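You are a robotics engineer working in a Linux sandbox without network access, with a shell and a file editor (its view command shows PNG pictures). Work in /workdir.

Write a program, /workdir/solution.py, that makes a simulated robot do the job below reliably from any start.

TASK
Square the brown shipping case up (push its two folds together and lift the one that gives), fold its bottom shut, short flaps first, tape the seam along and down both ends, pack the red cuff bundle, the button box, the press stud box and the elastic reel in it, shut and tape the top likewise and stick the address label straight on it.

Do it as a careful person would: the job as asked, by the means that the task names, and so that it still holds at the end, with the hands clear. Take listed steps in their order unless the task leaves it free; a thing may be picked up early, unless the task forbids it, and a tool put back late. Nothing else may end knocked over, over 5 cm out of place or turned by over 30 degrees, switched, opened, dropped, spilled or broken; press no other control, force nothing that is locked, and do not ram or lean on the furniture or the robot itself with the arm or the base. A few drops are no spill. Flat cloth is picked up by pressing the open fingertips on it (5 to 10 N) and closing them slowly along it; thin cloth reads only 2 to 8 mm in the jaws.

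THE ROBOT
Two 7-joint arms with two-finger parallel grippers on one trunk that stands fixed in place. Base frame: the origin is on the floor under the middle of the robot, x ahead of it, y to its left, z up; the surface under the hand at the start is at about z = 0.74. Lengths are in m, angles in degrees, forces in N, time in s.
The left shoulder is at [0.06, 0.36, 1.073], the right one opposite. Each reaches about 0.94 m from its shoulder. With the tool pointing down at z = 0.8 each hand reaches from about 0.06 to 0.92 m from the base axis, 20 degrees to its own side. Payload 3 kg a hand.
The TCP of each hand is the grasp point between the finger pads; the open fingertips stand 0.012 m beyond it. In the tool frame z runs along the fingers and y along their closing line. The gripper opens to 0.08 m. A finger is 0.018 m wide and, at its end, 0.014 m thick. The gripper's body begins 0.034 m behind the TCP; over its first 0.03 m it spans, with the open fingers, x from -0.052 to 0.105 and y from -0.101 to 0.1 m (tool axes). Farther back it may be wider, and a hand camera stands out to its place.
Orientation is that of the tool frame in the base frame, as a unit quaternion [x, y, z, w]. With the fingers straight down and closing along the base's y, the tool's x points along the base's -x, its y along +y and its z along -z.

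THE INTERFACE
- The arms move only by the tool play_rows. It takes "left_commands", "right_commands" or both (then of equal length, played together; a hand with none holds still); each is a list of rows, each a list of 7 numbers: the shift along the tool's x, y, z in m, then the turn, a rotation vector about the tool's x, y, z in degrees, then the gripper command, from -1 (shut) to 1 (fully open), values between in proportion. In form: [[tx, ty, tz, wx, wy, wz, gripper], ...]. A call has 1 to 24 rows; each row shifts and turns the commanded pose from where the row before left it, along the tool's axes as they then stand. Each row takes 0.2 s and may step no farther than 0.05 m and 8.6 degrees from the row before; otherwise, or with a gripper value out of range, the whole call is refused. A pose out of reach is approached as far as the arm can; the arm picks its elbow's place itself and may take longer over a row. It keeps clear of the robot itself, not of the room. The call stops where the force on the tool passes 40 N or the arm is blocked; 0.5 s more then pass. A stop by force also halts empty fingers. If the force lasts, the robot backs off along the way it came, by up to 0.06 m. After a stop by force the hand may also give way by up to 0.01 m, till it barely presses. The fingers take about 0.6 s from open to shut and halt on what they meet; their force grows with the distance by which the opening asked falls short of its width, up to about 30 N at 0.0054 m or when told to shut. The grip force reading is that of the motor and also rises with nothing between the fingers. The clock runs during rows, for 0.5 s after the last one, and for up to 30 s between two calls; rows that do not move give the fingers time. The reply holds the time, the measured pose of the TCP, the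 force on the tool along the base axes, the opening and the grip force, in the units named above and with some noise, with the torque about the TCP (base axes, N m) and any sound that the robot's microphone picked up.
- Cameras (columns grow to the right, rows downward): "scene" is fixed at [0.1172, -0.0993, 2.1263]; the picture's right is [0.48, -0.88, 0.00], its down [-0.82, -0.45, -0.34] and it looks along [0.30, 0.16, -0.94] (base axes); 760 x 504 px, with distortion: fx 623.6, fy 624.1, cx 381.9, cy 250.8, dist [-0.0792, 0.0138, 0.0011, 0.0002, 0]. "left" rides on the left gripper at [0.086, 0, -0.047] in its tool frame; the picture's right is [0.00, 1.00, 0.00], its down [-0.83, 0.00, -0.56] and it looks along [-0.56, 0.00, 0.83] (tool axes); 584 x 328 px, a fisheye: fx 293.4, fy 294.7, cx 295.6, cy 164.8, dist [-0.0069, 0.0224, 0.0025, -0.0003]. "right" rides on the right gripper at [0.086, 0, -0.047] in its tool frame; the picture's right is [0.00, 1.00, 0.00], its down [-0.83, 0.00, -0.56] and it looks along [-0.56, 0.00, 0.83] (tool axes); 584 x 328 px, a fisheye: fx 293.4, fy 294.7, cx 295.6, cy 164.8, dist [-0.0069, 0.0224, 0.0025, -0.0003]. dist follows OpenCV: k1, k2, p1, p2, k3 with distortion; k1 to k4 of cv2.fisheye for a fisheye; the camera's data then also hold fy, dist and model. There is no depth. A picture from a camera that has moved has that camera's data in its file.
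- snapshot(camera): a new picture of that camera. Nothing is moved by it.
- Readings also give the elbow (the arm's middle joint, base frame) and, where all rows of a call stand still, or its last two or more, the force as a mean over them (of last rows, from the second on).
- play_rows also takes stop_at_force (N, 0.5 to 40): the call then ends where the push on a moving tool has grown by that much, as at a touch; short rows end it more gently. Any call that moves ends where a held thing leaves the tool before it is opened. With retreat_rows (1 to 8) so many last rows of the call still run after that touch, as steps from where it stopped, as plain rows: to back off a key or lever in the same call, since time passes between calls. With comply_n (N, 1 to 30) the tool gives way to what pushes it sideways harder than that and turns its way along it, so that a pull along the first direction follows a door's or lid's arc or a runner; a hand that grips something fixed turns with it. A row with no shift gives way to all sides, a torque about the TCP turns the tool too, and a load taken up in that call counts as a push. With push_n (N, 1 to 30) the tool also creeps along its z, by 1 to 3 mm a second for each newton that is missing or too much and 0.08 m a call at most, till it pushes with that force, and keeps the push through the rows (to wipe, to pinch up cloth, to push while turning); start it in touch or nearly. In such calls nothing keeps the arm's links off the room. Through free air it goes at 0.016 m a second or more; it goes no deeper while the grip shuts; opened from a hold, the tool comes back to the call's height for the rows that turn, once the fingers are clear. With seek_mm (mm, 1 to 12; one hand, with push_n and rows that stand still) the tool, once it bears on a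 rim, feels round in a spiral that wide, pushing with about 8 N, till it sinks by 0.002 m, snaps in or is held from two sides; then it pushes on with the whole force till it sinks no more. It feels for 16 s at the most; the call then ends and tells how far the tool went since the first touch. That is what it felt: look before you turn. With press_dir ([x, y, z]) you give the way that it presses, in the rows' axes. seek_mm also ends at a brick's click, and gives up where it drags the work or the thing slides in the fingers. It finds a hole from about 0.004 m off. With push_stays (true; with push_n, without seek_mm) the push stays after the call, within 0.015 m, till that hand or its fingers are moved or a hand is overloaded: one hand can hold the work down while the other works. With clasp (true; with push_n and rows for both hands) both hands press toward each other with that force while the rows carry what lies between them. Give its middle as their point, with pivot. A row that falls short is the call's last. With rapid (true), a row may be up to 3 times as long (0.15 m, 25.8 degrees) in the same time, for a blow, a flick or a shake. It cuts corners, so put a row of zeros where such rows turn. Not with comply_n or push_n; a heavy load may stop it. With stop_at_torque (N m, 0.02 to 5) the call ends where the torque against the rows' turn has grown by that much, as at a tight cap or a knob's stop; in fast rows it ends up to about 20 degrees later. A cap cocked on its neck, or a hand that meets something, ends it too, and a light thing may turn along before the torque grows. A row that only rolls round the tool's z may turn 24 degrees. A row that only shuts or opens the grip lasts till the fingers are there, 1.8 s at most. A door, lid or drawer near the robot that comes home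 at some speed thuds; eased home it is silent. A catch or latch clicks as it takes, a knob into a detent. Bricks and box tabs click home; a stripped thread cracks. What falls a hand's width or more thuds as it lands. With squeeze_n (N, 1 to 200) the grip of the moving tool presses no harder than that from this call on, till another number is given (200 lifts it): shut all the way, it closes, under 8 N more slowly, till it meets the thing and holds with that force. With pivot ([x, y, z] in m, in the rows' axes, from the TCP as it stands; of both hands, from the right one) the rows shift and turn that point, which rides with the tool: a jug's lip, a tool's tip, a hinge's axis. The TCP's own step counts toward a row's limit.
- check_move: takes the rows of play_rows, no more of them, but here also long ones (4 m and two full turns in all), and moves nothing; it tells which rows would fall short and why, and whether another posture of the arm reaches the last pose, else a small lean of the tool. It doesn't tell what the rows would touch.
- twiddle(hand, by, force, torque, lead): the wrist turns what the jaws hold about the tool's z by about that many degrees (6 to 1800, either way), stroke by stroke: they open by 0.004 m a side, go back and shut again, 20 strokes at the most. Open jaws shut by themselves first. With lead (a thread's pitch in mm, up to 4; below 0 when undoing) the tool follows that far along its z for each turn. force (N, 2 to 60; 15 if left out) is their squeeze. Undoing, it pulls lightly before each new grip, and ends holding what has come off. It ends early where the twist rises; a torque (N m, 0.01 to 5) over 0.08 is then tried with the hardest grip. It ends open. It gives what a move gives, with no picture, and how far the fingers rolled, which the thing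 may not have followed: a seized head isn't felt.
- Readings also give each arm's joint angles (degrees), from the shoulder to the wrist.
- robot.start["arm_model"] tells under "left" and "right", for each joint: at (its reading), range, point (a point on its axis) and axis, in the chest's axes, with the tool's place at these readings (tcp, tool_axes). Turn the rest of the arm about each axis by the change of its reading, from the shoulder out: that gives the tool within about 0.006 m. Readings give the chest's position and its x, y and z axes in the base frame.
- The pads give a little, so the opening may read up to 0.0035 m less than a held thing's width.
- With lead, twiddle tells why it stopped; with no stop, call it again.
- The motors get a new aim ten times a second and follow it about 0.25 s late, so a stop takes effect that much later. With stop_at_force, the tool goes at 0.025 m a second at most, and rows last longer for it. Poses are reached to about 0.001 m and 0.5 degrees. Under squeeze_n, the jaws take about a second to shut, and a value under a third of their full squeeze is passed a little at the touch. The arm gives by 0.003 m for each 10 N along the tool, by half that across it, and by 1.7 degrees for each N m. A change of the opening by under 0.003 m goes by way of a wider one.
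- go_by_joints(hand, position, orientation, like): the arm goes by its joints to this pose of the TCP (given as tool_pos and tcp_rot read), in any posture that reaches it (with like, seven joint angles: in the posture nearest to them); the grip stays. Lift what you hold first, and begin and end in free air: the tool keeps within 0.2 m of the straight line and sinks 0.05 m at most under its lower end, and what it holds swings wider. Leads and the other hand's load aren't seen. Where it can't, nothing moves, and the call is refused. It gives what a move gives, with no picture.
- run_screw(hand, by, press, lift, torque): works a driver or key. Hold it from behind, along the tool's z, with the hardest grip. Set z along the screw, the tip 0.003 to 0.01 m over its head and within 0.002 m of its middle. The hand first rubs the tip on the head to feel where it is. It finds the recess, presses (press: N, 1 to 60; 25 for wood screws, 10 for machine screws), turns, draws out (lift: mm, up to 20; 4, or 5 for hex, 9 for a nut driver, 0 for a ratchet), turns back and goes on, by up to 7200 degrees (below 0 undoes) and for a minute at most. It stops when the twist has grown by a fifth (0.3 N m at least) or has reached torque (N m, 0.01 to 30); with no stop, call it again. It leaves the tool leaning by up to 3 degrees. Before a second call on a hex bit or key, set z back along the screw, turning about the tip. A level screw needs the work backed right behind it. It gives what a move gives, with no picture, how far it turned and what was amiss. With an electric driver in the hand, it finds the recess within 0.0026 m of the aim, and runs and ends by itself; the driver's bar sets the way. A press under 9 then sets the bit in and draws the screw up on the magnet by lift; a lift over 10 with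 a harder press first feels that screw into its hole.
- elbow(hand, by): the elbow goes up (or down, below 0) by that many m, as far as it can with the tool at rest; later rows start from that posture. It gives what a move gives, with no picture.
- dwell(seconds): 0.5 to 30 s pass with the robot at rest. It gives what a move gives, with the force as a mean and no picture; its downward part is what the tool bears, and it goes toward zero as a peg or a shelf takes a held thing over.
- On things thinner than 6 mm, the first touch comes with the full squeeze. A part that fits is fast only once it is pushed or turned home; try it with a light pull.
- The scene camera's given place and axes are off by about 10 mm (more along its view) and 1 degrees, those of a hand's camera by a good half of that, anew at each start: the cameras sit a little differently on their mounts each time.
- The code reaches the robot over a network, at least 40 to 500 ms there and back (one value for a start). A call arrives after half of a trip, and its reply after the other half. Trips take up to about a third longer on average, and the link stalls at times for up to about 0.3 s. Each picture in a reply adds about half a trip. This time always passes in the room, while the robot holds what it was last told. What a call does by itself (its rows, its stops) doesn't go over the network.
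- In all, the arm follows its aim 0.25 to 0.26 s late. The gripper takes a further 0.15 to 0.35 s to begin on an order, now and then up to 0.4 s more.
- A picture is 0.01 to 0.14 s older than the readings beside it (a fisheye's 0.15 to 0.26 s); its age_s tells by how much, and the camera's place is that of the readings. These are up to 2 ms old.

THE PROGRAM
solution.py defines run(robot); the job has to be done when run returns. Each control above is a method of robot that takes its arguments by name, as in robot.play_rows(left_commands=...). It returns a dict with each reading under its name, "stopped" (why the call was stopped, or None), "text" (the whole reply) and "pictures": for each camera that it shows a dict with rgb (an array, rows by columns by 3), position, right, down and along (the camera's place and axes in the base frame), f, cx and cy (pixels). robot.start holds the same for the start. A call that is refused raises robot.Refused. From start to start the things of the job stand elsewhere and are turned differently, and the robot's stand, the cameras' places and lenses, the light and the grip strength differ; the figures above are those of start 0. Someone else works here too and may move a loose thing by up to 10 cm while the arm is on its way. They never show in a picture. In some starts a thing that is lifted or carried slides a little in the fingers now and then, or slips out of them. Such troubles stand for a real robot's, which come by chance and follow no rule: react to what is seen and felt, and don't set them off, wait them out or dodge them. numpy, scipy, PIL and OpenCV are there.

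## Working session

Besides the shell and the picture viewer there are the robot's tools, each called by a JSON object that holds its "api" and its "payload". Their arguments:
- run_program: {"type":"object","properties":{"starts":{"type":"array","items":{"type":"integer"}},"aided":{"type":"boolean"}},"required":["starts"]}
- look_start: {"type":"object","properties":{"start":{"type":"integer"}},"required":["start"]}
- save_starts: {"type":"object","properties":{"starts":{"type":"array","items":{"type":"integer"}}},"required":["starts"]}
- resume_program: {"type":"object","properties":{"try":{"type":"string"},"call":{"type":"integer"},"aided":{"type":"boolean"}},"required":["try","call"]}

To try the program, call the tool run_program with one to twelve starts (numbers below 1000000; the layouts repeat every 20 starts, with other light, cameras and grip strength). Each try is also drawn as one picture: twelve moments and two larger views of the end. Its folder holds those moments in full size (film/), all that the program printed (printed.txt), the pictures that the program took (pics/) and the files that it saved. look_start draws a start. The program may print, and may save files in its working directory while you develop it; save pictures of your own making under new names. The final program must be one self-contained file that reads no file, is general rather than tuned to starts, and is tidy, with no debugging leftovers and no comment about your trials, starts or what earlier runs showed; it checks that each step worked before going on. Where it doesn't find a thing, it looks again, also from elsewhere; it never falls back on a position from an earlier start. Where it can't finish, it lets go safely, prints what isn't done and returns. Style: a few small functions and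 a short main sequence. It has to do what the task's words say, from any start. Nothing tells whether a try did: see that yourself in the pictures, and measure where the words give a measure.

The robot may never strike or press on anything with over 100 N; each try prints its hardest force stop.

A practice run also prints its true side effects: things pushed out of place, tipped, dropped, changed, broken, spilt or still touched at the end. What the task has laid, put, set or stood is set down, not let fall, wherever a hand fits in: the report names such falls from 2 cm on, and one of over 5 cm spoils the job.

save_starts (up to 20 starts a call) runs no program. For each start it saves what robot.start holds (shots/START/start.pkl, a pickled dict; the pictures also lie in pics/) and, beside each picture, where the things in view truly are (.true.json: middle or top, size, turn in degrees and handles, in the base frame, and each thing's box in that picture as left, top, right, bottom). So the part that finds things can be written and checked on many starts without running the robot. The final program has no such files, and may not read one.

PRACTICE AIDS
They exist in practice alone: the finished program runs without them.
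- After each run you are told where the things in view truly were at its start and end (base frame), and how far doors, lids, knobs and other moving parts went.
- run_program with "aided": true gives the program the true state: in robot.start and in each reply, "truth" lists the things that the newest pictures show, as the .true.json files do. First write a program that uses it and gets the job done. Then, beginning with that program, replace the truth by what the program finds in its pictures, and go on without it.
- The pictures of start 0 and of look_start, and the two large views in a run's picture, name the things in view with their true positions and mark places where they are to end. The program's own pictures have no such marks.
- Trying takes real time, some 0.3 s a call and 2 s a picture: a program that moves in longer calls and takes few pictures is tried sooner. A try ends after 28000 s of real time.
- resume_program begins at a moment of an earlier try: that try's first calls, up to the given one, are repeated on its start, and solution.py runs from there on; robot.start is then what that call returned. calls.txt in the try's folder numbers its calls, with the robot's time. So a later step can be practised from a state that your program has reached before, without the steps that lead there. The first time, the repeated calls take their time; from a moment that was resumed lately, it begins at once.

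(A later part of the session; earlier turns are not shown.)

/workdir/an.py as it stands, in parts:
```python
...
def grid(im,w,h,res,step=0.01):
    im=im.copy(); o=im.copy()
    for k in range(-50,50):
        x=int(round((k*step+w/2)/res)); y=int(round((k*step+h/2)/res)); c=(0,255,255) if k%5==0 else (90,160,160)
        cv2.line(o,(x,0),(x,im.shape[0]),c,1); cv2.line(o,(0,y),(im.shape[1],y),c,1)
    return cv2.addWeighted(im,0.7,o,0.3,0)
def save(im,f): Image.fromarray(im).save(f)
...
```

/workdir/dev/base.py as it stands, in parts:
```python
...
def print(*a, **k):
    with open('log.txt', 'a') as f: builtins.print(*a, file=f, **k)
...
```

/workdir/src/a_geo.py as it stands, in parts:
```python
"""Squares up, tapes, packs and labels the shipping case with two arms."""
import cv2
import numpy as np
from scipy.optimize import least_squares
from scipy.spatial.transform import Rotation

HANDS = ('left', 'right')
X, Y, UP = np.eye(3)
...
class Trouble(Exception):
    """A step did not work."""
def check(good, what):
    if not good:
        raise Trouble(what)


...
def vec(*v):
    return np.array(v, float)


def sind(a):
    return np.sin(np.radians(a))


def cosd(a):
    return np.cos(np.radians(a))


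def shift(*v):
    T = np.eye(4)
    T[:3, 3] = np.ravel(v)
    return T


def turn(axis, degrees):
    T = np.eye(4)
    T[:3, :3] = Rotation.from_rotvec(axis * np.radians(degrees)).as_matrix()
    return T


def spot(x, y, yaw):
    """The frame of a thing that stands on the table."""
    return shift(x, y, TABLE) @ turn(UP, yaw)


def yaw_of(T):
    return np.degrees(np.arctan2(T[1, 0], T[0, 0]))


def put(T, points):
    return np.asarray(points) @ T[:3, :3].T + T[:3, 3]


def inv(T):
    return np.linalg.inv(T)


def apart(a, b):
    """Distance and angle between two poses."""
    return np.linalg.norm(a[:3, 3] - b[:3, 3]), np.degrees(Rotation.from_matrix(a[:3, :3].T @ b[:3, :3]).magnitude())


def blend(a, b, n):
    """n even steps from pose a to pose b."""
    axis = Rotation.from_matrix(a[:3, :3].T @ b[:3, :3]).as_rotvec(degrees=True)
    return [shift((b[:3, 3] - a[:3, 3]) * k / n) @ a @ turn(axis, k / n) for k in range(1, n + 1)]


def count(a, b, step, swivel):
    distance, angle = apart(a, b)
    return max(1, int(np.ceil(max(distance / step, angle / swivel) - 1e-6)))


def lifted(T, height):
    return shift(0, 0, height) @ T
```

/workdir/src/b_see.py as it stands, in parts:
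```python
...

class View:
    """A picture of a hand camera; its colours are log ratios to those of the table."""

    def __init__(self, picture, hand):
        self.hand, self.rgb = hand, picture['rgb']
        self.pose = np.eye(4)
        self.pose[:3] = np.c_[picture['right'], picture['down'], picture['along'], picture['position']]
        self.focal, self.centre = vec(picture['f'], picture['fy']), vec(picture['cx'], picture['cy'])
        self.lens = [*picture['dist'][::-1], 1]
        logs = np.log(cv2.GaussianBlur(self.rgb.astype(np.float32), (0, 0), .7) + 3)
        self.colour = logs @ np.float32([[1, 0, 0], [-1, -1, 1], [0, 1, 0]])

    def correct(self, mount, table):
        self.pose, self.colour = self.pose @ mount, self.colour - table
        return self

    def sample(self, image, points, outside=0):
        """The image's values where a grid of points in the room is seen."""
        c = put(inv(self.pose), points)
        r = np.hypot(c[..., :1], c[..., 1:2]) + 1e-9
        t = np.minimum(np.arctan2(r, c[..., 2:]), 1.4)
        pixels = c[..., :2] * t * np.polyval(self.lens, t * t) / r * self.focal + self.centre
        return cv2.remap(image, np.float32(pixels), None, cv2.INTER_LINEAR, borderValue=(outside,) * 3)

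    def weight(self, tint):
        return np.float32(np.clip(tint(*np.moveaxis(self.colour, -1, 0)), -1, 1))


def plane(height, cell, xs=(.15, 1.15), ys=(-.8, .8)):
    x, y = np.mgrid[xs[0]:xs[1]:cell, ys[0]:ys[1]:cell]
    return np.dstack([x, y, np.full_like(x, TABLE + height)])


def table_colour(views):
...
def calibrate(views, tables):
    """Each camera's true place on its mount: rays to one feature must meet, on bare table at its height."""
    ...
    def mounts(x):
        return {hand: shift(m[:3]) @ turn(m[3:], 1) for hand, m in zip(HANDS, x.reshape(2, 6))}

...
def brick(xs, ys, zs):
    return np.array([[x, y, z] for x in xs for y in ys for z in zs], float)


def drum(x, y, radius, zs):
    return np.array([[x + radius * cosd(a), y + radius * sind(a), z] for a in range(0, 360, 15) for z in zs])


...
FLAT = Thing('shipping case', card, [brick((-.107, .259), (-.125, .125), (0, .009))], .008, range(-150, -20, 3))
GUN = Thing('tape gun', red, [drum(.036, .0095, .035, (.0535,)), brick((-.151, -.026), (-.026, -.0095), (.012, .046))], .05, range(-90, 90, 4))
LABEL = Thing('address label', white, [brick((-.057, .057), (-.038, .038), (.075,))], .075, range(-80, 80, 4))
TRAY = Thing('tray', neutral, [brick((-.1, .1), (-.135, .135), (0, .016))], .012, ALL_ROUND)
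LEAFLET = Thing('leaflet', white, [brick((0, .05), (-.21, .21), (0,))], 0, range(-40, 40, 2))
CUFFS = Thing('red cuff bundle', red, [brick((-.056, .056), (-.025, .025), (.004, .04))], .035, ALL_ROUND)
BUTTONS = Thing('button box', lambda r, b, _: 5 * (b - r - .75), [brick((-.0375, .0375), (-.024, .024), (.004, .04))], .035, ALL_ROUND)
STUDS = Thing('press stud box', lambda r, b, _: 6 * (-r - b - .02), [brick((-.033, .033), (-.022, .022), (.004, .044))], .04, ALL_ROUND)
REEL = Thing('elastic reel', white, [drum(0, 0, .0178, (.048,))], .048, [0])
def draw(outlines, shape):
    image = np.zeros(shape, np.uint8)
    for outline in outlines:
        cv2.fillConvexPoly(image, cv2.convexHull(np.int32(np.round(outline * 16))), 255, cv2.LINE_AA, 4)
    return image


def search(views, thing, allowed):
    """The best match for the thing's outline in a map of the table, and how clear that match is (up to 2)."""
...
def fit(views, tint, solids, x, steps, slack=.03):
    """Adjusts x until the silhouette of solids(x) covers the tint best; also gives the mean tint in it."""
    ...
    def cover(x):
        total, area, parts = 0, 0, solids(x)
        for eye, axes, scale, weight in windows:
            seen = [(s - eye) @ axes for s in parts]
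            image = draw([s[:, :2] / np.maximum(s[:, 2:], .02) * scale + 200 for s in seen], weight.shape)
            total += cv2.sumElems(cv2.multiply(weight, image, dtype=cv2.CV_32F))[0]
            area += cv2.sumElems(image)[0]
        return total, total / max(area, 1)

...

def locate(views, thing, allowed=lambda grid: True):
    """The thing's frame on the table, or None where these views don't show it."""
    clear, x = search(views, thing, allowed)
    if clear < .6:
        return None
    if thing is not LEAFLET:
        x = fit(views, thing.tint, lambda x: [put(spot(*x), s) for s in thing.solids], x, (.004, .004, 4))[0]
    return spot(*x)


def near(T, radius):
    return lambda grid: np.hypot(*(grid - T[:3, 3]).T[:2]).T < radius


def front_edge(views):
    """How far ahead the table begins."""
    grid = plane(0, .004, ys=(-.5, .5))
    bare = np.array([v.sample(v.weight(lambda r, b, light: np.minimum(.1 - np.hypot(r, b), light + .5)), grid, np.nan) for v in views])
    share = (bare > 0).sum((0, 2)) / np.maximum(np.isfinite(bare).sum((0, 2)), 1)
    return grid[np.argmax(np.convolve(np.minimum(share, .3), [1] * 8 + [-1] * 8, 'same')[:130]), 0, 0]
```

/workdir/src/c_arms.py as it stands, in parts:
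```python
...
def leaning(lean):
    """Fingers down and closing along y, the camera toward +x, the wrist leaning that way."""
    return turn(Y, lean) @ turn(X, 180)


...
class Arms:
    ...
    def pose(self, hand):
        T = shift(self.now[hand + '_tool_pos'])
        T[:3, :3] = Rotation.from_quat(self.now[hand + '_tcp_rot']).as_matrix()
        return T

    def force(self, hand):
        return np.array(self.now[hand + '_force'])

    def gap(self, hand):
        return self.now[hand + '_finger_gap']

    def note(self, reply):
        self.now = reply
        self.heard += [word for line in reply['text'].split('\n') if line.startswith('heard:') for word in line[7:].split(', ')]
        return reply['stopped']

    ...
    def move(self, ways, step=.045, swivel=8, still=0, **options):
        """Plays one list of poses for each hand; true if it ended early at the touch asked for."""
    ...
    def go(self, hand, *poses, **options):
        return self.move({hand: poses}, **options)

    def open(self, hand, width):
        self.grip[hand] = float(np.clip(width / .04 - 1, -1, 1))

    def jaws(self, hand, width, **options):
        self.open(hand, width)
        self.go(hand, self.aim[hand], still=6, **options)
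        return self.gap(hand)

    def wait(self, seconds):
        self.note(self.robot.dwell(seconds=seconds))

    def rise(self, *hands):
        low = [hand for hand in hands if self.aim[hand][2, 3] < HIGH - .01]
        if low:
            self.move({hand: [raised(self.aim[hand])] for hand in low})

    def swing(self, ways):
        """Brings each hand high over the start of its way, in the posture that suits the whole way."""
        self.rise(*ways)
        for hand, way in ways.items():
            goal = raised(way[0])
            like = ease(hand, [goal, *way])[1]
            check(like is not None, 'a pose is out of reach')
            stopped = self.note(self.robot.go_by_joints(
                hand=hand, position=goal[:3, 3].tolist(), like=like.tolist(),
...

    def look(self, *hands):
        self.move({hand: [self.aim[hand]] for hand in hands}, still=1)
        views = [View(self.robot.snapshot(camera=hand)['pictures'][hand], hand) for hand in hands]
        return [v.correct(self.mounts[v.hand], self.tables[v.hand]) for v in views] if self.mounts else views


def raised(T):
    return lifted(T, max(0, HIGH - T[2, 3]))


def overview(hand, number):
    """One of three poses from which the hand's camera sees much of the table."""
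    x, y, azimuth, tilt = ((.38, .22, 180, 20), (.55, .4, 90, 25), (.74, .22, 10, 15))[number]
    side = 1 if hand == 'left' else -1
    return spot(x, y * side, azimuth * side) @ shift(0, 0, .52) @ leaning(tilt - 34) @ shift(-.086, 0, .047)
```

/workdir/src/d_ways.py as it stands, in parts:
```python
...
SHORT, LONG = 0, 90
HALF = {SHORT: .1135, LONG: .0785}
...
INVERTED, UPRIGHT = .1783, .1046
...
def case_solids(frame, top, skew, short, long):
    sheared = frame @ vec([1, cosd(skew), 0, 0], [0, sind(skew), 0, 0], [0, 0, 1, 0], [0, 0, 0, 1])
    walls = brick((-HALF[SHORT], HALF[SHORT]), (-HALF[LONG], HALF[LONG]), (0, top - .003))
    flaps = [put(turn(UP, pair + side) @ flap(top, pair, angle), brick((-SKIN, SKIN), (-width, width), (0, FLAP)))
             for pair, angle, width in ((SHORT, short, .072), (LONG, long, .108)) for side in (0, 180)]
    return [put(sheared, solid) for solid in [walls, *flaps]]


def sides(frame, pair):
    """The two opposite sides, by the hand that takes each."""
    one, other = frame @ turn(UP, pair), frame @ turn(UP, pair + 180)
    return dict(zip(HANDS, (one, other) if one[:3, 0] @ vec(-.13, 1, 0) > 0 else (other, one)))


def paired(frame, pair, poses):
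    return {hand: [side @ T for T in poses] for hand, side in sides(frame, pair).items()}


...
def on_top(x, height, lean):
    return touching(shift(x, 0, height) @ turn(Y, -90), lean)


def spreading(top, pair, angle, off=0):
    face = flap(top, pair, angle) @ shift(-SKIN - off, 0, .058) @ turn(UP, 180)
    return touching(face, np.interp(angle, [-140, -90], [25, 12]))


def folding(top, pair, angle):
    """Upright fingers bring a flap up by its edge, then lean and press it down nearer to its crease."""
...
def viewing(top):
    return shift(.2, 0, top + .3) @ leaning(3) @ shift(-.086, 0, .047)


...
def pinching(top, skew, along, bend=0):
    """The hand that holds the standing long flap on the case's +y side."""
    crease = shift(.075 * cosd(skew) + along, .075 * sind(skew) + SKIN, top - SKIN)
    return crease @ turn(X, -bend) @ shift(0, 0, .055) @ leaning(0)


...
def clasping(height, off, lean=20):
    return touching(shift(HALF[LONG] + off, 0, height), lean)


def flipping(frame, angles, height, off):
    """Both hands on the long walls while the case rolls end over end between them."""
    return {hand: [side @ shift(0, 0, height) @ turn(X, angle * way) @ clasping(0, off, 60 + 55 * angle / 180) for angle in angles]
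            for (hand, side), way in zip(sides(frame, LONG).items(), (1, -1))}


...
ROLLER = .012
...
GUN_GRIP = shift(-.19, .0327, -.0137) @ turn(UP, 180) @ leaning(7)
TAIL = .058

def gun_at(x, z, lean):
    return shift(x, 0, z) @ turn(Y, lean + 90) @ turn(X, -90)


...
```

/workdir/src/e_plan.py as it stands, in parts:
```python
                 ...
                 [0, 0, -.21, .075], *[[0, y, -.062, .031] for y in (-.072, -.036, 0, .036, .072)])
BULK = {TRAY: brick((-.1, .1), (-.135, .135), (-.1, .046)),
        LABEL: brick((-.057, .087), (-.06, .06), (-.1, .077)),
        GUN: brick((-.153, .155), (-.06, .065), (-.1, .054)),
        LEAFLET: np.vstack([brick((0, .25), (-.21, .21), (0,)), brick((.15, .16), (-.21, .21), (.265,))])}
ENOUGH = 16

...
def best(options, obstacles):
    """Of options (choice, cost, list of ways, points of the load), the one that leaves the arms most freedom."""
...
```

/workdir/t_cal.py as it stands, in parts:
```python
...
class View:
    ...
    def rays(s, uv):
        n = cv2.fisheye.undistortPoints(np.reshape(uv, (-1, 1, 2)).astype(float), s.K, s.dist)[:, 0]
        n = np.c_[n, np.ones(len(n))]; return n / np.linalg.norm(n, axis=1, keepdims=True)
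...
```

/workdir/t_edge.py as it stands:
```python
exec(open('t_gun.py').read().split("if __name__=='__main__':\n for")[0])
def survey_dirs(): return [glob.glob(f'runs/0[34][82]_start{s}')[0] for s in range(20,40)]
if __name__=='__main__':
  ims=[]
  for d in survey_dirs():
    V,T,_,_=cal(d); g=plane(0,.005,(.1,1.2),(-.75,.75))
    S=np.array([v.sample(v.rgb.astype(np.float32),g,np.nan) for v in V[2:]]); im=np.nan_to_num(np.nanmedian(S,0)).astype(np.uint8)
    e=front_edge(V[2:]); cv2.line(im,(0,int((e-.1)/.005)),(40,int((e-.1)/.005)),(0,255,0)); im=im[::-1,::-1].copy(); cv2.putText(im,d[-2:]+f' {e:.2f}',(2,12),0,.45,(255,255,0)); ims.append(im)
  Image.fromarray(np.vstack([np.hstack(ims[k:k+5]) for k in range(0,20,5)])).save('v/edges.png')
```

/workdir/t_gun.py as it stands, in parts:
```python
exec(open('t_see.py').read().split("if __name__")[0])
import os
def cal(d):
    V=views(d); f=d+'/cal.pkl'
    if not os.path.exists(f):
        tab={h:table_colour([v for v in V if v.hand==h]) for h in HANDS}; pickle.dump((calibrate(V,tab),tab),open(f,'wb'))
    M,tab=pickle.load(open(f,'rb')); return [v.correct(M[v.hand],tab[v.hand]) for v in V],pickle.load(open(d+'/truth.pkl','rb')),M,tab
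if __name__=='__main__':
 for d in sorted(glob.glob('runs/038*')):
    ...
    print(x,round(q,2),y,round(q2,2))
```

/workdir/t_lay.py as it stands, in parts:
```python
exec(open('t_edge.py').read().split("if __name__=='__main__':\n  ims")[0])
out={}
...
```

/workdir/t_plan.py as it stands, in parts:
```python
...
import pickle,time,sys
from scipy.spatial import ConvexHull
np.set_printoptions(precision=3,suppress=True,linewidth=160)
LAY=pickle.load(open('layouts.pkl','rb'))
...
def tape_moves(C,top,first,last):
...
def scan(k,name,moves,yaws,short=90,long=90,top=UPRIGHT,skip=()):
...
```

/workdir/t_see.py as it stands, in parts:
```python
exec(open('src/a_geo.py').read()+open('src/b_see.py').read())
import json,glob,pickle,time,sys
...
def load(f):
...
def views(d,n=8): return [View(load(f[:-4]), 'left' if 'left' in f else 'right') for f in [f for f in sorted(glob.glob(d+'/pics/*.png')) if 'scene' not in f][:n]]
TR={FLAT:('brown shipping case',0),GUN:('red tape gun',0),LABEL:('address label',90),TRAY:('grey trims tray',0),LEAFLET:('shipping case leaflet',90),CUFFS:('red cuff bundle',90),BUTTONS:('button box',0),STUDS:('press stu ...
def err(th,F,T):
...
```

```bash
cd /workdir && ls v | tr '\n' ' '; python3 - <<'E'
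exec(open('t_edge.py').read().split("if __name__=='__main__':\n  ims")[0])
ims=[]
for d in ('runs/038_start20','runs/042_start35'):
    V,T,_,_=cal(d); t=T['red tape gun']; G=spot(*t['centre'][:2],t['yaw'])@shift(.1415,-.0505,0)
    R=[v for v in V if v.hand=='right']; R.sort(key=lambda v:np.hypot(*(v.pose[:2,3]-G[:2,3])))
    y,x=np.mgrid[.13:-.04:-.0004,-.31:.04:.0004]; g=put(G,np.dstack([x,y,np.full_like(x,.053)]))
    im=R[0].sample(R[0].rgb,g).copy(); print(put(inv(G),R[0].pose[:3,3]))
    for a in np.arange(-.3,.04,.02): cv2.line(im,(int((a+.31)/.0004),0),(int((a+.31)/.0004),425),(0,255,255) if abs(a)<1e-6 else (90,90,90))
    for b in np.arange(-.04,.13,.02): cv2.line(im,(0,int((.13-b)/.0004)),(875,int((.13-b)/.0004)),(0,255,255) if abs(b)<1e-6 else (90,90,90))
    ims.append(im)
Image.fromarray(np.hstack(ims)).save('v/m.png')
E
```

```text
a.png b.png c.png edges.png m.png sc0.png sc12.png sc16.png sc4.png sc8.png [-0.1397  0.1054  0.521 ]
[0.0412 0.1183 0.5307]
```

View /workdir/v/m.png

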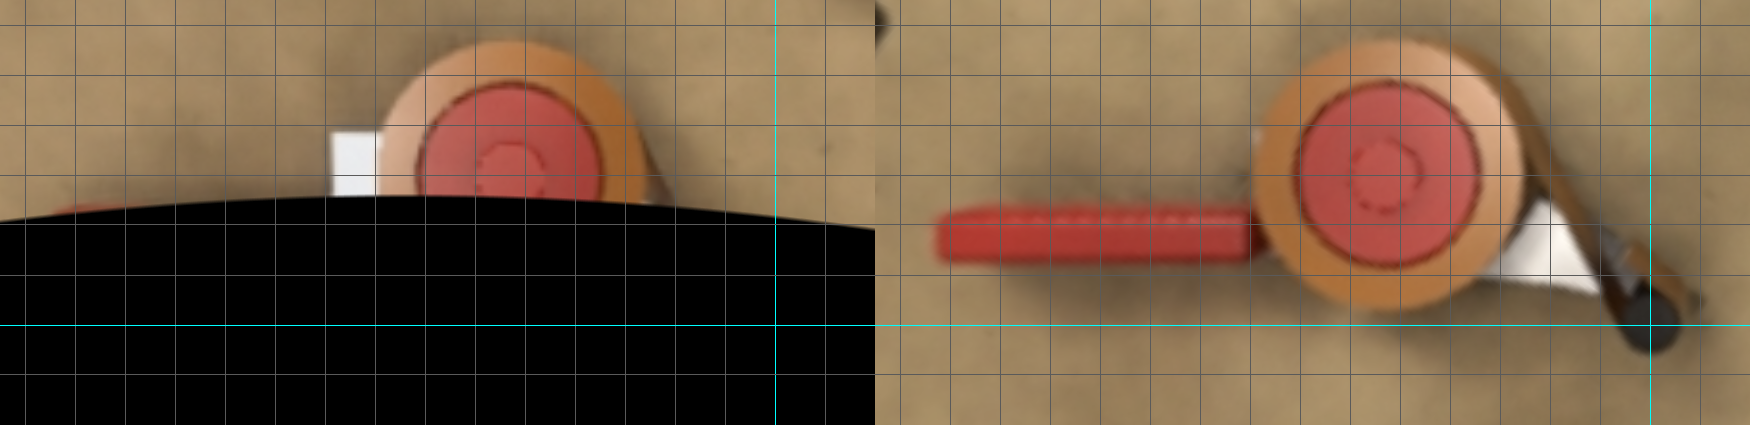

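```bash
cd /workdir
sed -i 's/^TAIL = .058/TAIL = .05/' src/d_ways.py
cat > t_p3.py <<'E'
exec(open('t_plan.py').read().split("if __name__")[0])
def taping(top, first, last):
    end = HALF[SHORT] + ROLLER
    return [gun_at(-end, top - TAIL, first), gun_at(-end, top, first), gun_at(-HALF[SHORT], top + ROLLER, 10),
            gun_at(HALF[SHORT], top + ROLLER, 30), gun_at(end, top, last), gun_at(end, top - TAIL, last)]
def flaps(C,top): return [paired(C,p,[viewing(top)]+[folding(top,p,a) for a in (-75,0,90 if p else 140)]) for p in (SHORT,LONG)]+[paired(C,p,[viewing(top)]+[spreading(top,p,a) for a in (0,-120)]) for p in (SHORT,LONG)]
def flipm(C): 
    a=paired(C,LONG,[viewing(INVERTED)]); b=flipping(C,[0],.1,.03); c=flipping(C,range(0,181,30),.18,0); d=flipping(C,[180],.08,.03)
    return [{h:b[h]+c[h]+d[h] for h in HANDS}]
if __name__=='__main__':
 for k in eval(sys.argv[1]):
    print(k,f'{LAY[k][1]:.2f}',scan(k,'tapeU',lambda C:tape_moves(C,UPRIGHT,25,80),range(-195,-75,15),skip=(2,)),scan(k,'tapeI',lambda C:tape_moves(C,INVERTED,25,80),range(-195,-75,15),skip=(2,)),
      scan(k,'flapU',lambda C:flaps(C,UPRIGHT),range(-90,90,15),-125,-115),scan(k,'flip',flipm,range(-90,90,15),top=INVERTED),flush=True)
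E
(python3 t_p3.py 'range(0,20,2)' > /tmp/a.txt & python3 t_p3.py 'range(1,20,2)' > /tmp/b.txt; wait); cat /tmp/a.txt /tmp/b.txt
```

```text
0 0.33 tapeU (0.47,-0.06,-120) 16 [0s] tapeI (0.47,-0.10,-120) 16 [0s] flapU (0.55,-0.02,60) 16 [1s] flip (0.47,-0.06,15) 16 [1s]
2 0.33 tapeU (0.51,-0.02,-135) 16 [1s] tapeI (0.47,-0.10,-120) 16 [0s] flapU (0.51,0.02,-90) 16 [2s] flip (0.47,0.02,0) 16 [1s]
4 0.33 tapeU (0.47,-0.04,-120) 16 [0s] tapeI (0.47,-0.04,-120) 16 [0s] flapU (0.51,-0.08,-90) 16 [1s] flip (0.47,-0.08,15) 15 [1s]
6 0.17 tapeU (0.51,-0.03,-135) 16 [1s] tapeI (0.51,-0.15,-135) 16 [1s] flapU (0.51,-0.07,-90) 16 [2s] flip (0.51,-0.03,15) 16 [1s]
8 0.42 tapeU (0.60,-0.11,-150) 16 [1s] tapeI (0.60,-0.11,-150) 16 [1s] flapU (0.56,-0.03,-75) 16 [1s] flip (0.56,0.13,15) 16 [1s]
10 0.27 tapeU (0.45,-0.27,-150) 16 [0s] tapeI (0.45,-0.19,-135) 16 [1s] flapU (0.49,-0.15,75) 10 [2s] flip (0.53,-0.07,-15) 16 [2s]
12 0.42 tapeU (0.60,-0.12,-150) 16 [1s] tapeI (0.64,0.04,-180) 16 [1s] flapU (0.52,0.04,-90) 16 [1s] flip (0.56,0.00,-15) 16 [1s]
14 0.32 tapeU (0.50,-0.13,-135) 16 [1s] tapeI (0.50,-0.13,-135) 16 [1s] flapU (0.50,0.03,15) 16 [2s] flip (0.50,0.03,15) 16 [1s]
16 0.37 tapeU (0.55,-0.09,-135) 16 [1s] tapeI (0.51,0.03,-120) 16 [0s] flapU (0.47,-0.01,-90) 16 [1s] flip (0.55,0.03,15) 16 [1s]
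18 0.38 tapeU (0.52,-0.06,-120) 16 [1s] tapeI (0.60,-0.14,-135) 16 [1s] flapU (0.52,-0.14,0) 16 [1s] flip (0.52,-0.18,15) 16 [1s]
1 0.37 tapeU (0.51,-0.02,-120) 16 [1s] tapeI (0.51,-0.02,-120) 16 [1s] flapU (0.47,-0.10,-90) 16 [2s] flip (0.55,-0.10,-15) 16 [1s]
3 0.38 tapeU (0.52,-0.02,-120) 16 [1s] tapeI (0.52,-0.02,-120) 16 [1s] flapU (0.60,-0.06,-60) 16 [1s] flip (0.64,-0.10,-15) 16 [1s]
5 0.32 tapeU (0.46,-0.08,-120) 16 [0s] tapeI (0.50,-0.24,-150) 16 [0s] flapU (0.54,-0.08,60) 7 [2s] flip (0.54,-0.04,-15) 14 [1s]
7 0.37 tapeU (0.59,-0.19,-135) 16 [0s] tapeI (0.59,-0.19,-135) 16 [1s] flapU (0.51,-0.23,-90) 16 [1s] flip (0.55,-0.27,-30) 11 [1s]
9 0.33 tapeU (0.51,-0.08,-120) 16 [0s] tapeI (0.51,-0.08,-135) 16 [0s] flapU (0.51,0.04,-90) 16 [2s] flip (0.51,0.08,-15) 16 [1s]
11 0.37 tapeU (0.51,-0.06,-120) 16 [0s] tapeI (0.51,-0.06,-120) 16 [0s] flapU (0.47,-0.18,-90) 16 [1s] flip (0.55,-0.10,-30) 16 [1s]
13 0.47 tapeU (0.61,0.04,-180) 16 [0s] tapeI (0.65,-0.20,-150) 16 [0s] flapU (0.61,-0.04,-60) 16 [1s] flip (0.65,-0.04,30) 1 [1s]
15 0.37 tapeU (0.51,0.04,-120) 16 [0s] tapeI (0.51,0.04,-120) 16 [0s] flapU (0.47,-0.08,-90) 16 [1s] flip (0.51,0.00,-15) 16 [1s]
17 0.27 tapeU (0.49,-0.00,-135) 16 [0s] tapeI (0.49,-0.00,-120) 16 [0s] flapU (0.49,0.04,30) 9 [2s] flip (0.53,-0.00,-15) 16 [1s]
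19 0.47 tapeU (0.61,0.08,-180) 16 [1s] tapeI (0.65,-0.24,-165) 16 [1s] flapU (0.57,-0.16,-90) 16 [1s] flip (0.69,-0.08,15) 16 [1s]
```

```bash
cd /workdir && grep -h "^1[0-9][0-9] \|^[0-9][0-9] \|^F" runs/035_start15/log.txt | cut -c1-150 | tail -16; grep -h "gripped\|down\|rests" runs/034_start15/log.txt | cut -c1-170; sed -n '/^label/,$p' runs/042_start29/calls.txt | head -3; python3 -c "
import json;print(json.load(open('runs/042_start29/pics/022_right.json')))"
```

```text
60 F 0.0 3.0 | 1.3 0.9   case [0.493, -0.06, 0.792] yaw 134.0 tilt 90; rtf=58 ltf=60.2 rw=89 lbof=89.7 rbof=89.7 batf=-77.4 ftf=-85.1
120 F 2.6 4.1 | -2.2 3.6   case [0.493, -0.06, 0.792] yaw 134.0 tilt 90; ltf=115.8 rtf=117.6 rw=89 lbof=89.7 rbof=89.7 fbof=90 babof=90
130 F 4.5 4.6 | -3.1 4.3   case [0.493, -0.06, 0.792] yaw 134.0 tilt 90; ltf=123.9 rtf=127.1 rw=89 lbof=89.7 rbof=89.7 fbof=90 babof=90
137 F 4.7 3.6 | -4.6 2.3   case [0.493, -0.06, 0.792] yaw 134.0 tilt 90; ltf=131.3 rtf=132.7 rw=89 lbof=89.7 rbof=89.7 fbof=90 babof=90
143 F 6.1 6.3 | -3.4 4.1   case [0.493, -0.06, 0.792] yaw 134.0 tilt 90; ltf=136.3 rtf=136.4 lw=89 lbof=89.7 rbof=89.7 fbof=90 babof=90
F 5.1 6.5 | -3.7 4.2 
F -0.3 -0.3 | 0.3 0.0   case [0.493, -0.059, 0.792] yaw 134.0 tilt 90; rtf=82.5 ltf=82.5 rw=89 rbof=89.7 lbof=89.7 batf=-77.4 ftf=-85.1
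10 F 1.4 0.3 | -0.8 -0.1   case [0.495, -0.06, 0.792] yaw 134.0 tilt 90; ftf=9.3 batf=10.4 baw=91 rtf=82.5 ltf=82.5 babof=90 fbof=90
20 F 3.8 1.2 | -2.4 0.6   case [0.495, -0.059, 0.792] yaw 134.0 tilt 90; ftf=19.4 batf=19.5 baw=90.6 rtf=82.9 ltf=82.8 fbof=90 babof=90
30 F 7.1 3.5 | -8.1 4.8   case [0.494, -0.059, 0.792] yaw 134.0 tilt 90; ftf=28 batf=27.6 rtf=83.8 baw=90.1 ltf=83.8 fbof=90 babof=90
45 F 1.1 1.4 | -0.3 3.2   case [0.494, -0.059, 0.792] yaw 134.0 tilt 90; ftf=44.1 batf=44.4 rtf=86.4 ltf=86.4 baw=90.1 fbof=90 babof=90
75 F -2.1 6.5 | 1.9 6.4   case [0.494, -0.059, 0.792] yaw 134.0 tilt 90; ftf=71.3 batf=72.7 baw=90.1 rtf=88.6 ltf=88.6 babof=90 fbof=90
85 F -3.1 7.9 | 3.4 6.6   case [0.494, -0.059, 0.792] yaw 134.0 tilt 90; ftf=80.1 batf=82 baw=90.1 rtf=89.2 ltf=89.2 babof=90 fbof=90
92 F -3.5 6.9 | 1.8 7.1   case [0.494, -0.059, 0.792] yaw 134.0 tilt 90; batf=89.4 ftf=88.4 baw=90.1 rtf=89.7 ltf=89.7 babof=90 fbof=90
F -3.9 5.5 | 2.4 6.1 
F -1.9 -0.3 | 0.4 -0.4   case [0.494, -0.059, 0.792] yaw 135.0 tilt 90; ftf=32.4 batf=38.1 rtf=85.8 baw=90.1 ltf=85.6 fbof=90 babof=90
gripped l [0.5196 0.4247 0.7766] err [-0.4  0.7 -0.4] F [0.4 0.5 0.2] T [ 0.04  0.   -0.02] gap 0.0497 22.9 []
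   down [1.4 0.3 2. ] [0.1 1.1 0.2] [-0.0362 -0.0445 -0.0401] stopped in row 14 (left hand): the force on the tool changed by as much as was asked; the commanded pose now
   rests [0.0756 0.0127 0.025 ] -47.0 0
gripped l [0.6423 0.3876 0.7772] err [ 0.3 -0.4  0.2] F [-0.2  1.1  0.3] T [-0.02 -0.02  0.02] gap 0.0481 23.2 []
   down [ 0.  -0.   2.1] [ 0.1 -0.4 -0.8] [-0.0217  0.0083  0.0465] stopped in row 14 (left hand): the force on the tool changed by as much as was asked; the commanded po
   rests [-0.0758  0.0184  0.025 ] 45.0 0
gripped l [0.6669 0.4685 0.7809] err [ 0.9 -0.5 -0.1] F [-0.1 -0.5 -0.7] T [-0.03  0.02  0.02] gap 0.0439 23.0 []
   down [ 0.6  0.8 -3.5] [ 0.2  0.  -1.4] [0.0088 0.0282 0.0151] None
   rests [0.0004 0.0375 0.023 ] 45.0 0
gripped l [0.5371 0.5087 0.7849] err [ 0.1 -0.3 -0.1] F [ 0.2 -0.3  0. ] T [ 0.01  0.01 -0.01] gap 0.0524 23.1 []
   down [-0.7 -0.7 -3.7] [ 0.8  0.9 -0.2] [ 0.0318 -0.0216  0.0148] stopped in row 14 (left hand): the force on the tool changed by as much as was asked; the commanded po
   rests [ 0.0003 -0.0368  0.026 ] 133.0 0
{'position': [0.6387, -0.2159, 0.8766], 'right': [-0.6414, -0.0457, -0.7658], 'down': [-0.486, 0.7965, 0.3596], 'along': [0.5936, 0.6029, -0.5331], 'f': 293.4, 'cx': 295.6, 'cy': 164.8, 'fy': 294.7, 'dist': [-0.0069, 0.0224, 0.0025, -0.0003], 'model': 'fisheye', 'age_s': 0.154}
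```

```bash
cd /workdir && python3 - <<'E'
s=open('src/b_see.py').read()
s=s.replace('''    def __init__(self, picture, hand):
        self.hand, self.rgb = hand, picture['rgb']
''','''    def __init__(self, picture, hand, gap):
        self.hand, self.gap, self.rgb = hand, gap, picture['rgb']
''')
a=s.index('    def sample(self'); b=s.index('def plane(')
s=s[:a]+'''    def pixels(self, rays):
        r = np.hypot(rays[..., :1], rays[..., 1:2]) + 1e-9
        t = np.minimum(np.arctan2(r, rays[..., 2:]), 1.4)
        return rays[..., :2] * t * np.polyval(self.lens, t * t) / r * self.focal + self.centre

    def sample(self, image, points, outside=0):
        """The image's values where a grid of points in the room is seen."""
        pixels = np.float32(self.pixels(put(inv(self.pose), points)))
        return cv2.remap(image, pixels, None, cv2.INTER_LINEAR, borderValue=(outside,) * 3)

    def weight(self, tint):
        """How much each pixel has the tint, from -1 to 1; 0 where the hand's own fingers are."""
        fingers = [np.vstack([brick((-.011, .011), (-.002, .018), (.014,)), brick((-.011, .011), (-.002, .036), (-.034,))])
                   * (1, side, 1) + (0, side * self.gap / 2, 0) for side in (1, -1)]
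        hidden = draw([self.pixels(put(inv(CAMERA), finger)) for finger in fingers], self.rgb.shape[:2])
        return np.float32(np.clip(tint(*np.moveaxis(self.colour, -1, 0)), -1, 1) * (hidden == 0))


'''+s[b:]
s=s.replace("class View:","CAMERA = shift(.086, 0, -.047) @ turn(Y, -34) @ turn(UP, 90)\n\n\nclass View:")
a=s.index('def locate('); b=s.index('def near(')
s=s[:a]+'''def refit(views, thing, frame):
    """The thing's frame near a guess, and the mean tint in its silhouette there."""
    x, tint = fit(views, thing.tint, lambda x: [put(spot(*x), s) for s in thing.solids], planar(frame), (.004, .004, 4))
    return spot(*x), tint


def locate(views, thing, allowed):
    """The thing's frame on the table, or None where these views don't show it."""
    clear, x = search(views, thing, allowed)
    if thing is LEAFLET:
        return spot(*x) if clear > .35 else None
    return refit(views, thing, spot(*x))[0] if clear > .55 else None


'''+s[b:]
s=s.replace("            area += cv2.sumElems(image)[0]","            area += cv2.sumElems(cv2.multiply(abs(weight), image, dtype=cv2.CV_32F))[0]").replace("max(area, 1)","max(area, 5000)")
open('src/b_see.py','w').write(s)

s=open('src/a_geo.py').read()
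s=s.replace("def put(T","def planar(T):\n    return vec(T[0, 3], T[1, 3], yaw_of(T))\n\n\ndef put(T")
s=s.replace("from scipy.spatial.transform","from scipy.spatial import ConvexHull\nfrom scipy.spatial.transform")
open('src/a_geo.py','w').write(s)

s=open('src/c_arms.py').read()
s=s.replace("View(self.robot.snapshot(camera=hand)['pictures'][hand], hand)","View(self.robot.snapshot(camera=hand)['pictures'][hand], hand, self.gap(hand))")
s=s.replace('''    def wait(self, seconds):
        self.note(self.robot.dwell(seconds=seconds))
''','''    def wait(self, seconds):
        self.note(self.robot.dwell(seconds=seconds))

    def by(self, hand, change, **options):
        return self.go(hand, shift(change) @ self.aim[hand], **options)

    def press(self, hand, direction, force, most, done=lambda: False):
        """Feels its way on in small steps till the hand presses with the force; gives how far it went and how hard."""
        self.wait(.6)
        free, went, felt = self.force(hand), 0, 0
        while felt < .8 * force and went < most and not done():
            step = np.clip((force - felt) * .0004, .001, .003)
            self.by(hand, direction * step, still=3)
            went, felt = went + step, (free - self.force(hand)) @ direction
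        return went, felt
''')
a=s.index('def overview(')
s=s[:a]+'''def overview(hand, number):
    """One of six poses from which the hand's camera sees much of the table."""
    x, y, azimuth, tilt = ((.38, .22, 180, 20), (.55, .4, 90, 25), (.74, .22, 10, 15),
                           (.62, .3, 45, 5), (.48, .5, 120, 10), (.46, .2, 165, 30))[number]
    side = 1 if hand == 'left' else -1
    return spot(x, y * side, azimuth * side) @ shift(0, 0, .52) @ leaning(tilt - 34) @ shift(-.086, 0, .047)


def parked(hand):
    return spot(.5, .42 if hand == 'left' else -.42, 180) @ shift(0, 0, .4) @ leaning(0)
'''
open('src/c_arms.py','w').write(s)

s=open('src/d_ways.py').read()
s=s.replace("[25, 12]","[25, 18]")
a=s.index('def flipping(')
s=s[:a]+'''def flipping(frame, way, angles, height, off):
    """Both hands on the long walls while the case rolls end over end between them."""
    return {hand: [side @ shift(0, 0, height) @ turn(X, angle * sign) @ clasping(0, off, 60 + 55 * angle / 180) for angle in angles]
            for (hand, side), sign in zip(sides(frame, LONG).items(), (way, -way))}


def joined(*ways):
    return {hand: [T for part in ways for T in part[hand]] for hand in ways[0]}


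# Each item's width and height, and its place in the case along and across the seam.
ITEMS = {CUFFS: (.05, .036, .062, .012), BUTTONS: (.048, .036, -.062, .018), STUDS: (.044, .04, 0, .036), REEL: (.053, .044, 0, -.036)}


def picking(item):
    return shift(0, 0, ITEMS[item][1] + .001) @ leaning(-25)


def stowing(item):
    """The hand's body fits into the case only in its middle, so it leans to reach the ends."""
    width, height, along, across = ITEMS[item]
    roll = 25 * np.sign(along)
    z = .0073 + (height - .003) * cosd(roll) + width / 2 * abs(sind(roll))
    return shift(along, across, z) @ turn(Y, -roll) @ turn(UP, 90 * np.sign(across)) @ leaning(-25)


# The gun's frame lies in its roller; the tape runs along the case's +x.
ROLLER, TAIL = .012, .05
GUN_ROLLER = shift(.1415, -.0505, .029)
GUN_GRIP = shift(-.19, .0327, -.0137) @ turn(UP, 180) @ leaning(7)
FIRST_LEAN, TOP_LEAN, LAST_LEAN, CUT_LEAN = 24, 15, 80, 36


def gun_on(top, slope, lean, along=0, off=0):
    """The roller on the case's face of that slope (0: first end, 90: top, 180: last end), or round an edge."""
    edge = shift(HALF[SHORT] * np.sign(slope - 90), 0, top) @ turn(Y, slope)
    return shift(put(edge, (-ROLLER - off, 0, along))) @ turn(Y, lean + 90) @ turn(X, -90)


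def taping(top):
    """The outline of the gun's way: in from above, up one end, along the seam, down the other end and out."""
    return [gun_on(top, 0, FIRST_LEAN, .1, .03), gun_on(top, 0, FIRST_LEAN, -TAIL, .02), gun_on(top, 90, TOP_LEAN, -.11),
            gun_on(top, 90, TOP_LEAN, .11), gun_on(top, 180, LAST_LEAN), gun_on(top, 180, LAST_LEAN, TAIL),
            gun_on(top, 180, CUT_LEAN, TAIL, .02), gun_on(top, 180, FIRST_LEAN, -.1, .02)]


def holding(top):
    """The left hand's two holds for taping: across the seam ahead of the gun, then on the rim beside it."""
    return on_top(.065, top, 25), turn(UP, -90) @ on_top(.06, top, 40)


# The label's frame has x along it, away from the end that is held.
def nipping(x, z, pitch, roll):
    return shift(x, 0, z) @ turn(UP, 180) @ leaning(90 - pitch) @ turn(UP, roll)


def laying(roll):
    """The label's far end touches first; at last only the third of it that is held still slopes."""
    return [nipping(.057 - .114 * cosd(46), .114 * sind(46) + up, 35, roll) for up in (.08, .005)] + [
        nipping(-.019 - .038 * cosd(48), .038 * sind(48), 48, roll)]
'''
open('src/d_ways.py','w').write(s)

s=open('src/e_plan.py').read()
s=s.replace("(-.135, .135), (-.1, .046))","(-.135, .135), (-.1, .018))").replace("(.265,))])}","(.265,))]),\n        **{item: item.solids[0] for item in (CUFFS, BUTTONS, STUDS)}, REEL: drum(0, 0, .0265, (0, .048))}\nTRUNK = brick((-.2, .14), (-.3, .3), (0, 1.3))")
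s=s.replace("ENOUGH = 16","ENOUGH, NOTHING = 16, np.zeros((1, 3))")
open('src/e_plan.py','w').write(s)
E
cat > src/f_bench.py <<'E'


# ---------------------------------------------------------------- knowing where things are, and moving the case

class Bench:
    """What is known of the things on the table."""

    def __init__(self, arms):
        self.arms, self.place, self.edge = arms, {}, None
        self.sought = [FLAT, GUN, LABEL, TRAY, LEAFLET, *ITEMS]
        self.case, self.top, self.skew, self.flaps = None, INVERTED, 0, {SHORT: 0, LONG: 0}

    def obstacles(self, *ignored):
        solids = [put(self.place[thing], BULK[thing]) for thing in BULK if thing in self.place and thing not in ignored]
        return [ConvexHull(solid).equations for solid in [TRUNK, *solids]]

    def survey(self):
        """Finds all that is still sought; looks again from other places for what is missed."""
        arms, views = self.arms, []
        for numbers in ((0, 1, 2), (3, 4, 5)):
            arms.swing({hand: [overview(hand, k) for k in numbers] for hand in HANDS})
            for k in numbers:
                arms.move({hand: [overview(hand, k)] for hand in HANDS})
                views += arms.look(*HANDS)
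            if not arms.mounts:
                arms.tables = {hand: table_colour([v for v in views if v.hand == hand]) for hand in HANDS}
                arms.mounts = calibrate(views, arms.tables)
                views = [v.correct(arms.mounts[v.hand], arms.tables[v.hand]) for v in views]
                self.edge = front_edge(views)
            missed = [thing.name for thing in self.sought if not self.find(views, thing)]
            if not missed:
                return
        raise Trouble('I cannot find the ' + ', '.join(missed))

    def find(self, views, thing):
        def allowed(grid):
            if thing not in ITEMS:
                return grid[..., 0] > self.edge
            others = [near(self.place[item], .04)(grid) for item in ITEMS if thing is REEL and item is not REEL and item in self.place]
            return near(self.place[TRAY], .26)(grid) & ~np.any(others, 0)
        if thing in ITEMS and TRAY not in self.place:
            return False
        hands = ['right'] if thing in (GUN, LABEL) else HANDS if thing in (FLAT, LEAFLET) else ['left']
        frame = locate([v for v in views if v.hand in hands], thing, allowed)
        if frame is not None:
            self.place[thing] = frame
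        return frame is not None

    def confirm(self, thing, *hands):
        """Looks again from close by, since things get moved."""
        frame, tint = refit(self.arms.look(*hands), thing, self.place[thing])
        check(tint > .2 and apart(frame, self.place[thing])[0] < .012, f'the {thing.name} has moved')
        self.place[thing] = frame
        return frame

    def outline(self, frame):
        return case_solids(frame, self.top, self.skew, self.flaps[SHORT], self.flaps[LONG])

    def find_case(self, pair, ways=lambda frame: None):
        """Brings the hands over two opposite sides of the standing case, ready for ways(frame), and measures it."""
        def solids(x):
            return case_solids(spot(*x[:3]), self.top, *x[3:])
        for _ in range(4):
            before = self.case
            over = paired(before, pair, [viewing(self.top)])
            self.arms.swing(joined(over, ways(before) or over))
            views, x = self.arms.look(*HANDS), vec(*planar(before), self.skew, *self.flaps.values())
            for size in (2, 1):
                x, tint = fit(views, card, solids, x, size * vec(.005, .005, 3, 3, 4, 4), .04 * size)
            self.case, self.skew, self.flaps = spot(*x[:3]), x[3], {SHORT: x[4], LONG: x[5]}
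            if tint > .4 and apart(before, self.case)[0] < .03:
                return
        raise Trouble('I cannot make out the case')

    def spot_for(self, moves, yaws, load, *ignored):
        """Where the case should stand for moves(frame); it stays where it is if that will do."""
        middle = (self.place[TRAY][1, 3] + self.place[GUN][1, 3]) / 2
        frames = [spot(self.edge + x, middle + y, yaw) for x in np.arange(.1, .35, .04) for y in np.arange(-.18, .19, .04) for yaw in yaws]
        options = []
        for frame in [*frames, self.case, self.case @ turn(UP, 180)]:
            distance, angle = apart(frame, self.case)
            angle = min(angle, 180 - angle)
            if put(frame, brick((-.11, .11), (-.075, .075), (0,)))[:, 0].min() > self.edge + .01:
                cost = 4 * (distance + angle > 1e-3) + 10 * distance + angle / 45
                options.append((frame, cost, moves(frame), put(frame, load)))
        frame, score = best(options, self.obstacles(*ignored))
        check(score > -12, 'there is no room for the case')
        return frame

    def settle(self, moves, yaws, load, *ignored):
        """Carries the case to a spot that suits moves(frame): by a flap if they stand, else between the hands."""
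        goal = self.spot_for(moves, yaws, load, *ignored)
        if np.linalg.norm(goal[:3, 3] - self.case[:3, 3]) > 1e-6 or abs(sind(yaw_of(goal) - yaw_of(self.case))) > 1e-6:
            (self.carry_by_flap if abs(self.flaps[LONG]) < 12 and abs(self.flaps[SHORT]) < 30 else self.carry_by_walls)(goal)
        self.case = goal

    def carry_by_walls(self, goal):
        arms, height = self.arms, self.top - .027

        def ways(frame, off, up=0):
            return paired(frame, LONG, [clasping(height + up, off)])
        self.find_case(LONG, lambda frame: joined(ways(frame, 0), ways(goal, 0)))
        self.clasp(ways(self.case, .03, .09), ways(self.case, .018), ways(self.case, -.005))
        start, end = (sides(frame, LONG)['left'] for frame in (self.case, goal))
        frames = [start, *blend(start, end, count(start, end, .02, 5))]
        arms.move({hand: [lifted(f, .005) @ turn(UP, side) @ clasping(height, -.005) for f in frames]
                   for hand, side in zip(HANDS, (0, 180))}, step=.021, swivel=5.1)
        arms.move(joined(ways(goal, -.005, -.001), ways(goal, .02)), step=.005)
        self.case = goal
        arms.move(ways(goal, .06, .15))

    def clasp(self, above, beside, pressed):
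        arms = self.arms
        arms.grip = dict.fromkeys(HANDS, 1.)
        arms.move(above)
        arms.move(beside, step=.025, still=3)
        free = arms.force('left') - arms.force('right')
        arms.move(pressed, step=.005, still=3)
        squeeze = (arms.force('left') - arms.force('right') - free) @ sides(self.case, LONG)['left'][:3, 0] / 2
        check(squeeze > 4, 'the hands did not meet the case')

    def carry_by_flap(self, goal):
        def way(hand, side, camera, flip):
            grip = turn(UP, side) @ pinching(self.top, self.skew, 0) @ turn(UP, camera)
            start, end = self.case @ grip, goal @ turn(UP, flip) @ grip
            return {hand: [raised(start), start, lifted(start, .008), lifted(end, .008), end]}
        choices = [(hand, *angles) for hand in HANDS for angles in itertools.product((0, 180), repeat=3)]
        turns = [apart(self.case, goal @ turn(UP, choice[3]))[1] for choice in choices]
        choice = best([(c, a / 30, [way(*c)], NOTHING) for c, a in zip(choices, turns)], self.obstacles())[0]
        check(choice, 'I cannot reach a flap')
        hand, (_, start, *rest) = choice[0], way(*choice)[choice[0]]
        self.arms.park(*[other for other in HANDS if other != hand])
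        self.pinch(hand, start, rest)
        self.arms.go(hand, *rest, step=.015, swivel=4)
        self.case = goal
        self.unpinch(hand)

    def pinch(self, hand, pose, later):
        arms = self.arms
        arms.open(hand, .05)
        arms.swing({hand: [pose, *later]})
        arms.go(hand, lifted(pose, .05))
        arms.go(hand, pose, step=.012)
        check(.0015 < arms.jaws(hand, 0) < .008, 'the fingers missed the flap')

    def unpinch(self, hand):
        held = self.arms.gap(hand)
        self.arms.jaws(hand, .03)
        self.arms.by(hand, .08 * UP)
        check(held > .0015, 'the case slipped from the fingers')
E
python3 - <<'E'
s=open('/workdir/src/a_geo.py').read()
s=s.replace("import cv2\n","import itertools\n\nimport cv2\n")
open('/workdir/src/a_geo.py','w').write(s)
s=open('/workdir/src/c_arms.py').read()
s=s.replace('''    def look(self, *hands):''','''    def park(self, *hands):
        self.swing({hand: [parked(hand)] for hand in hands})

    def look(self, *hands):''')
open('/workdir/src/c_arms.py','w').write(s)
E
```

```text
(no output)
```

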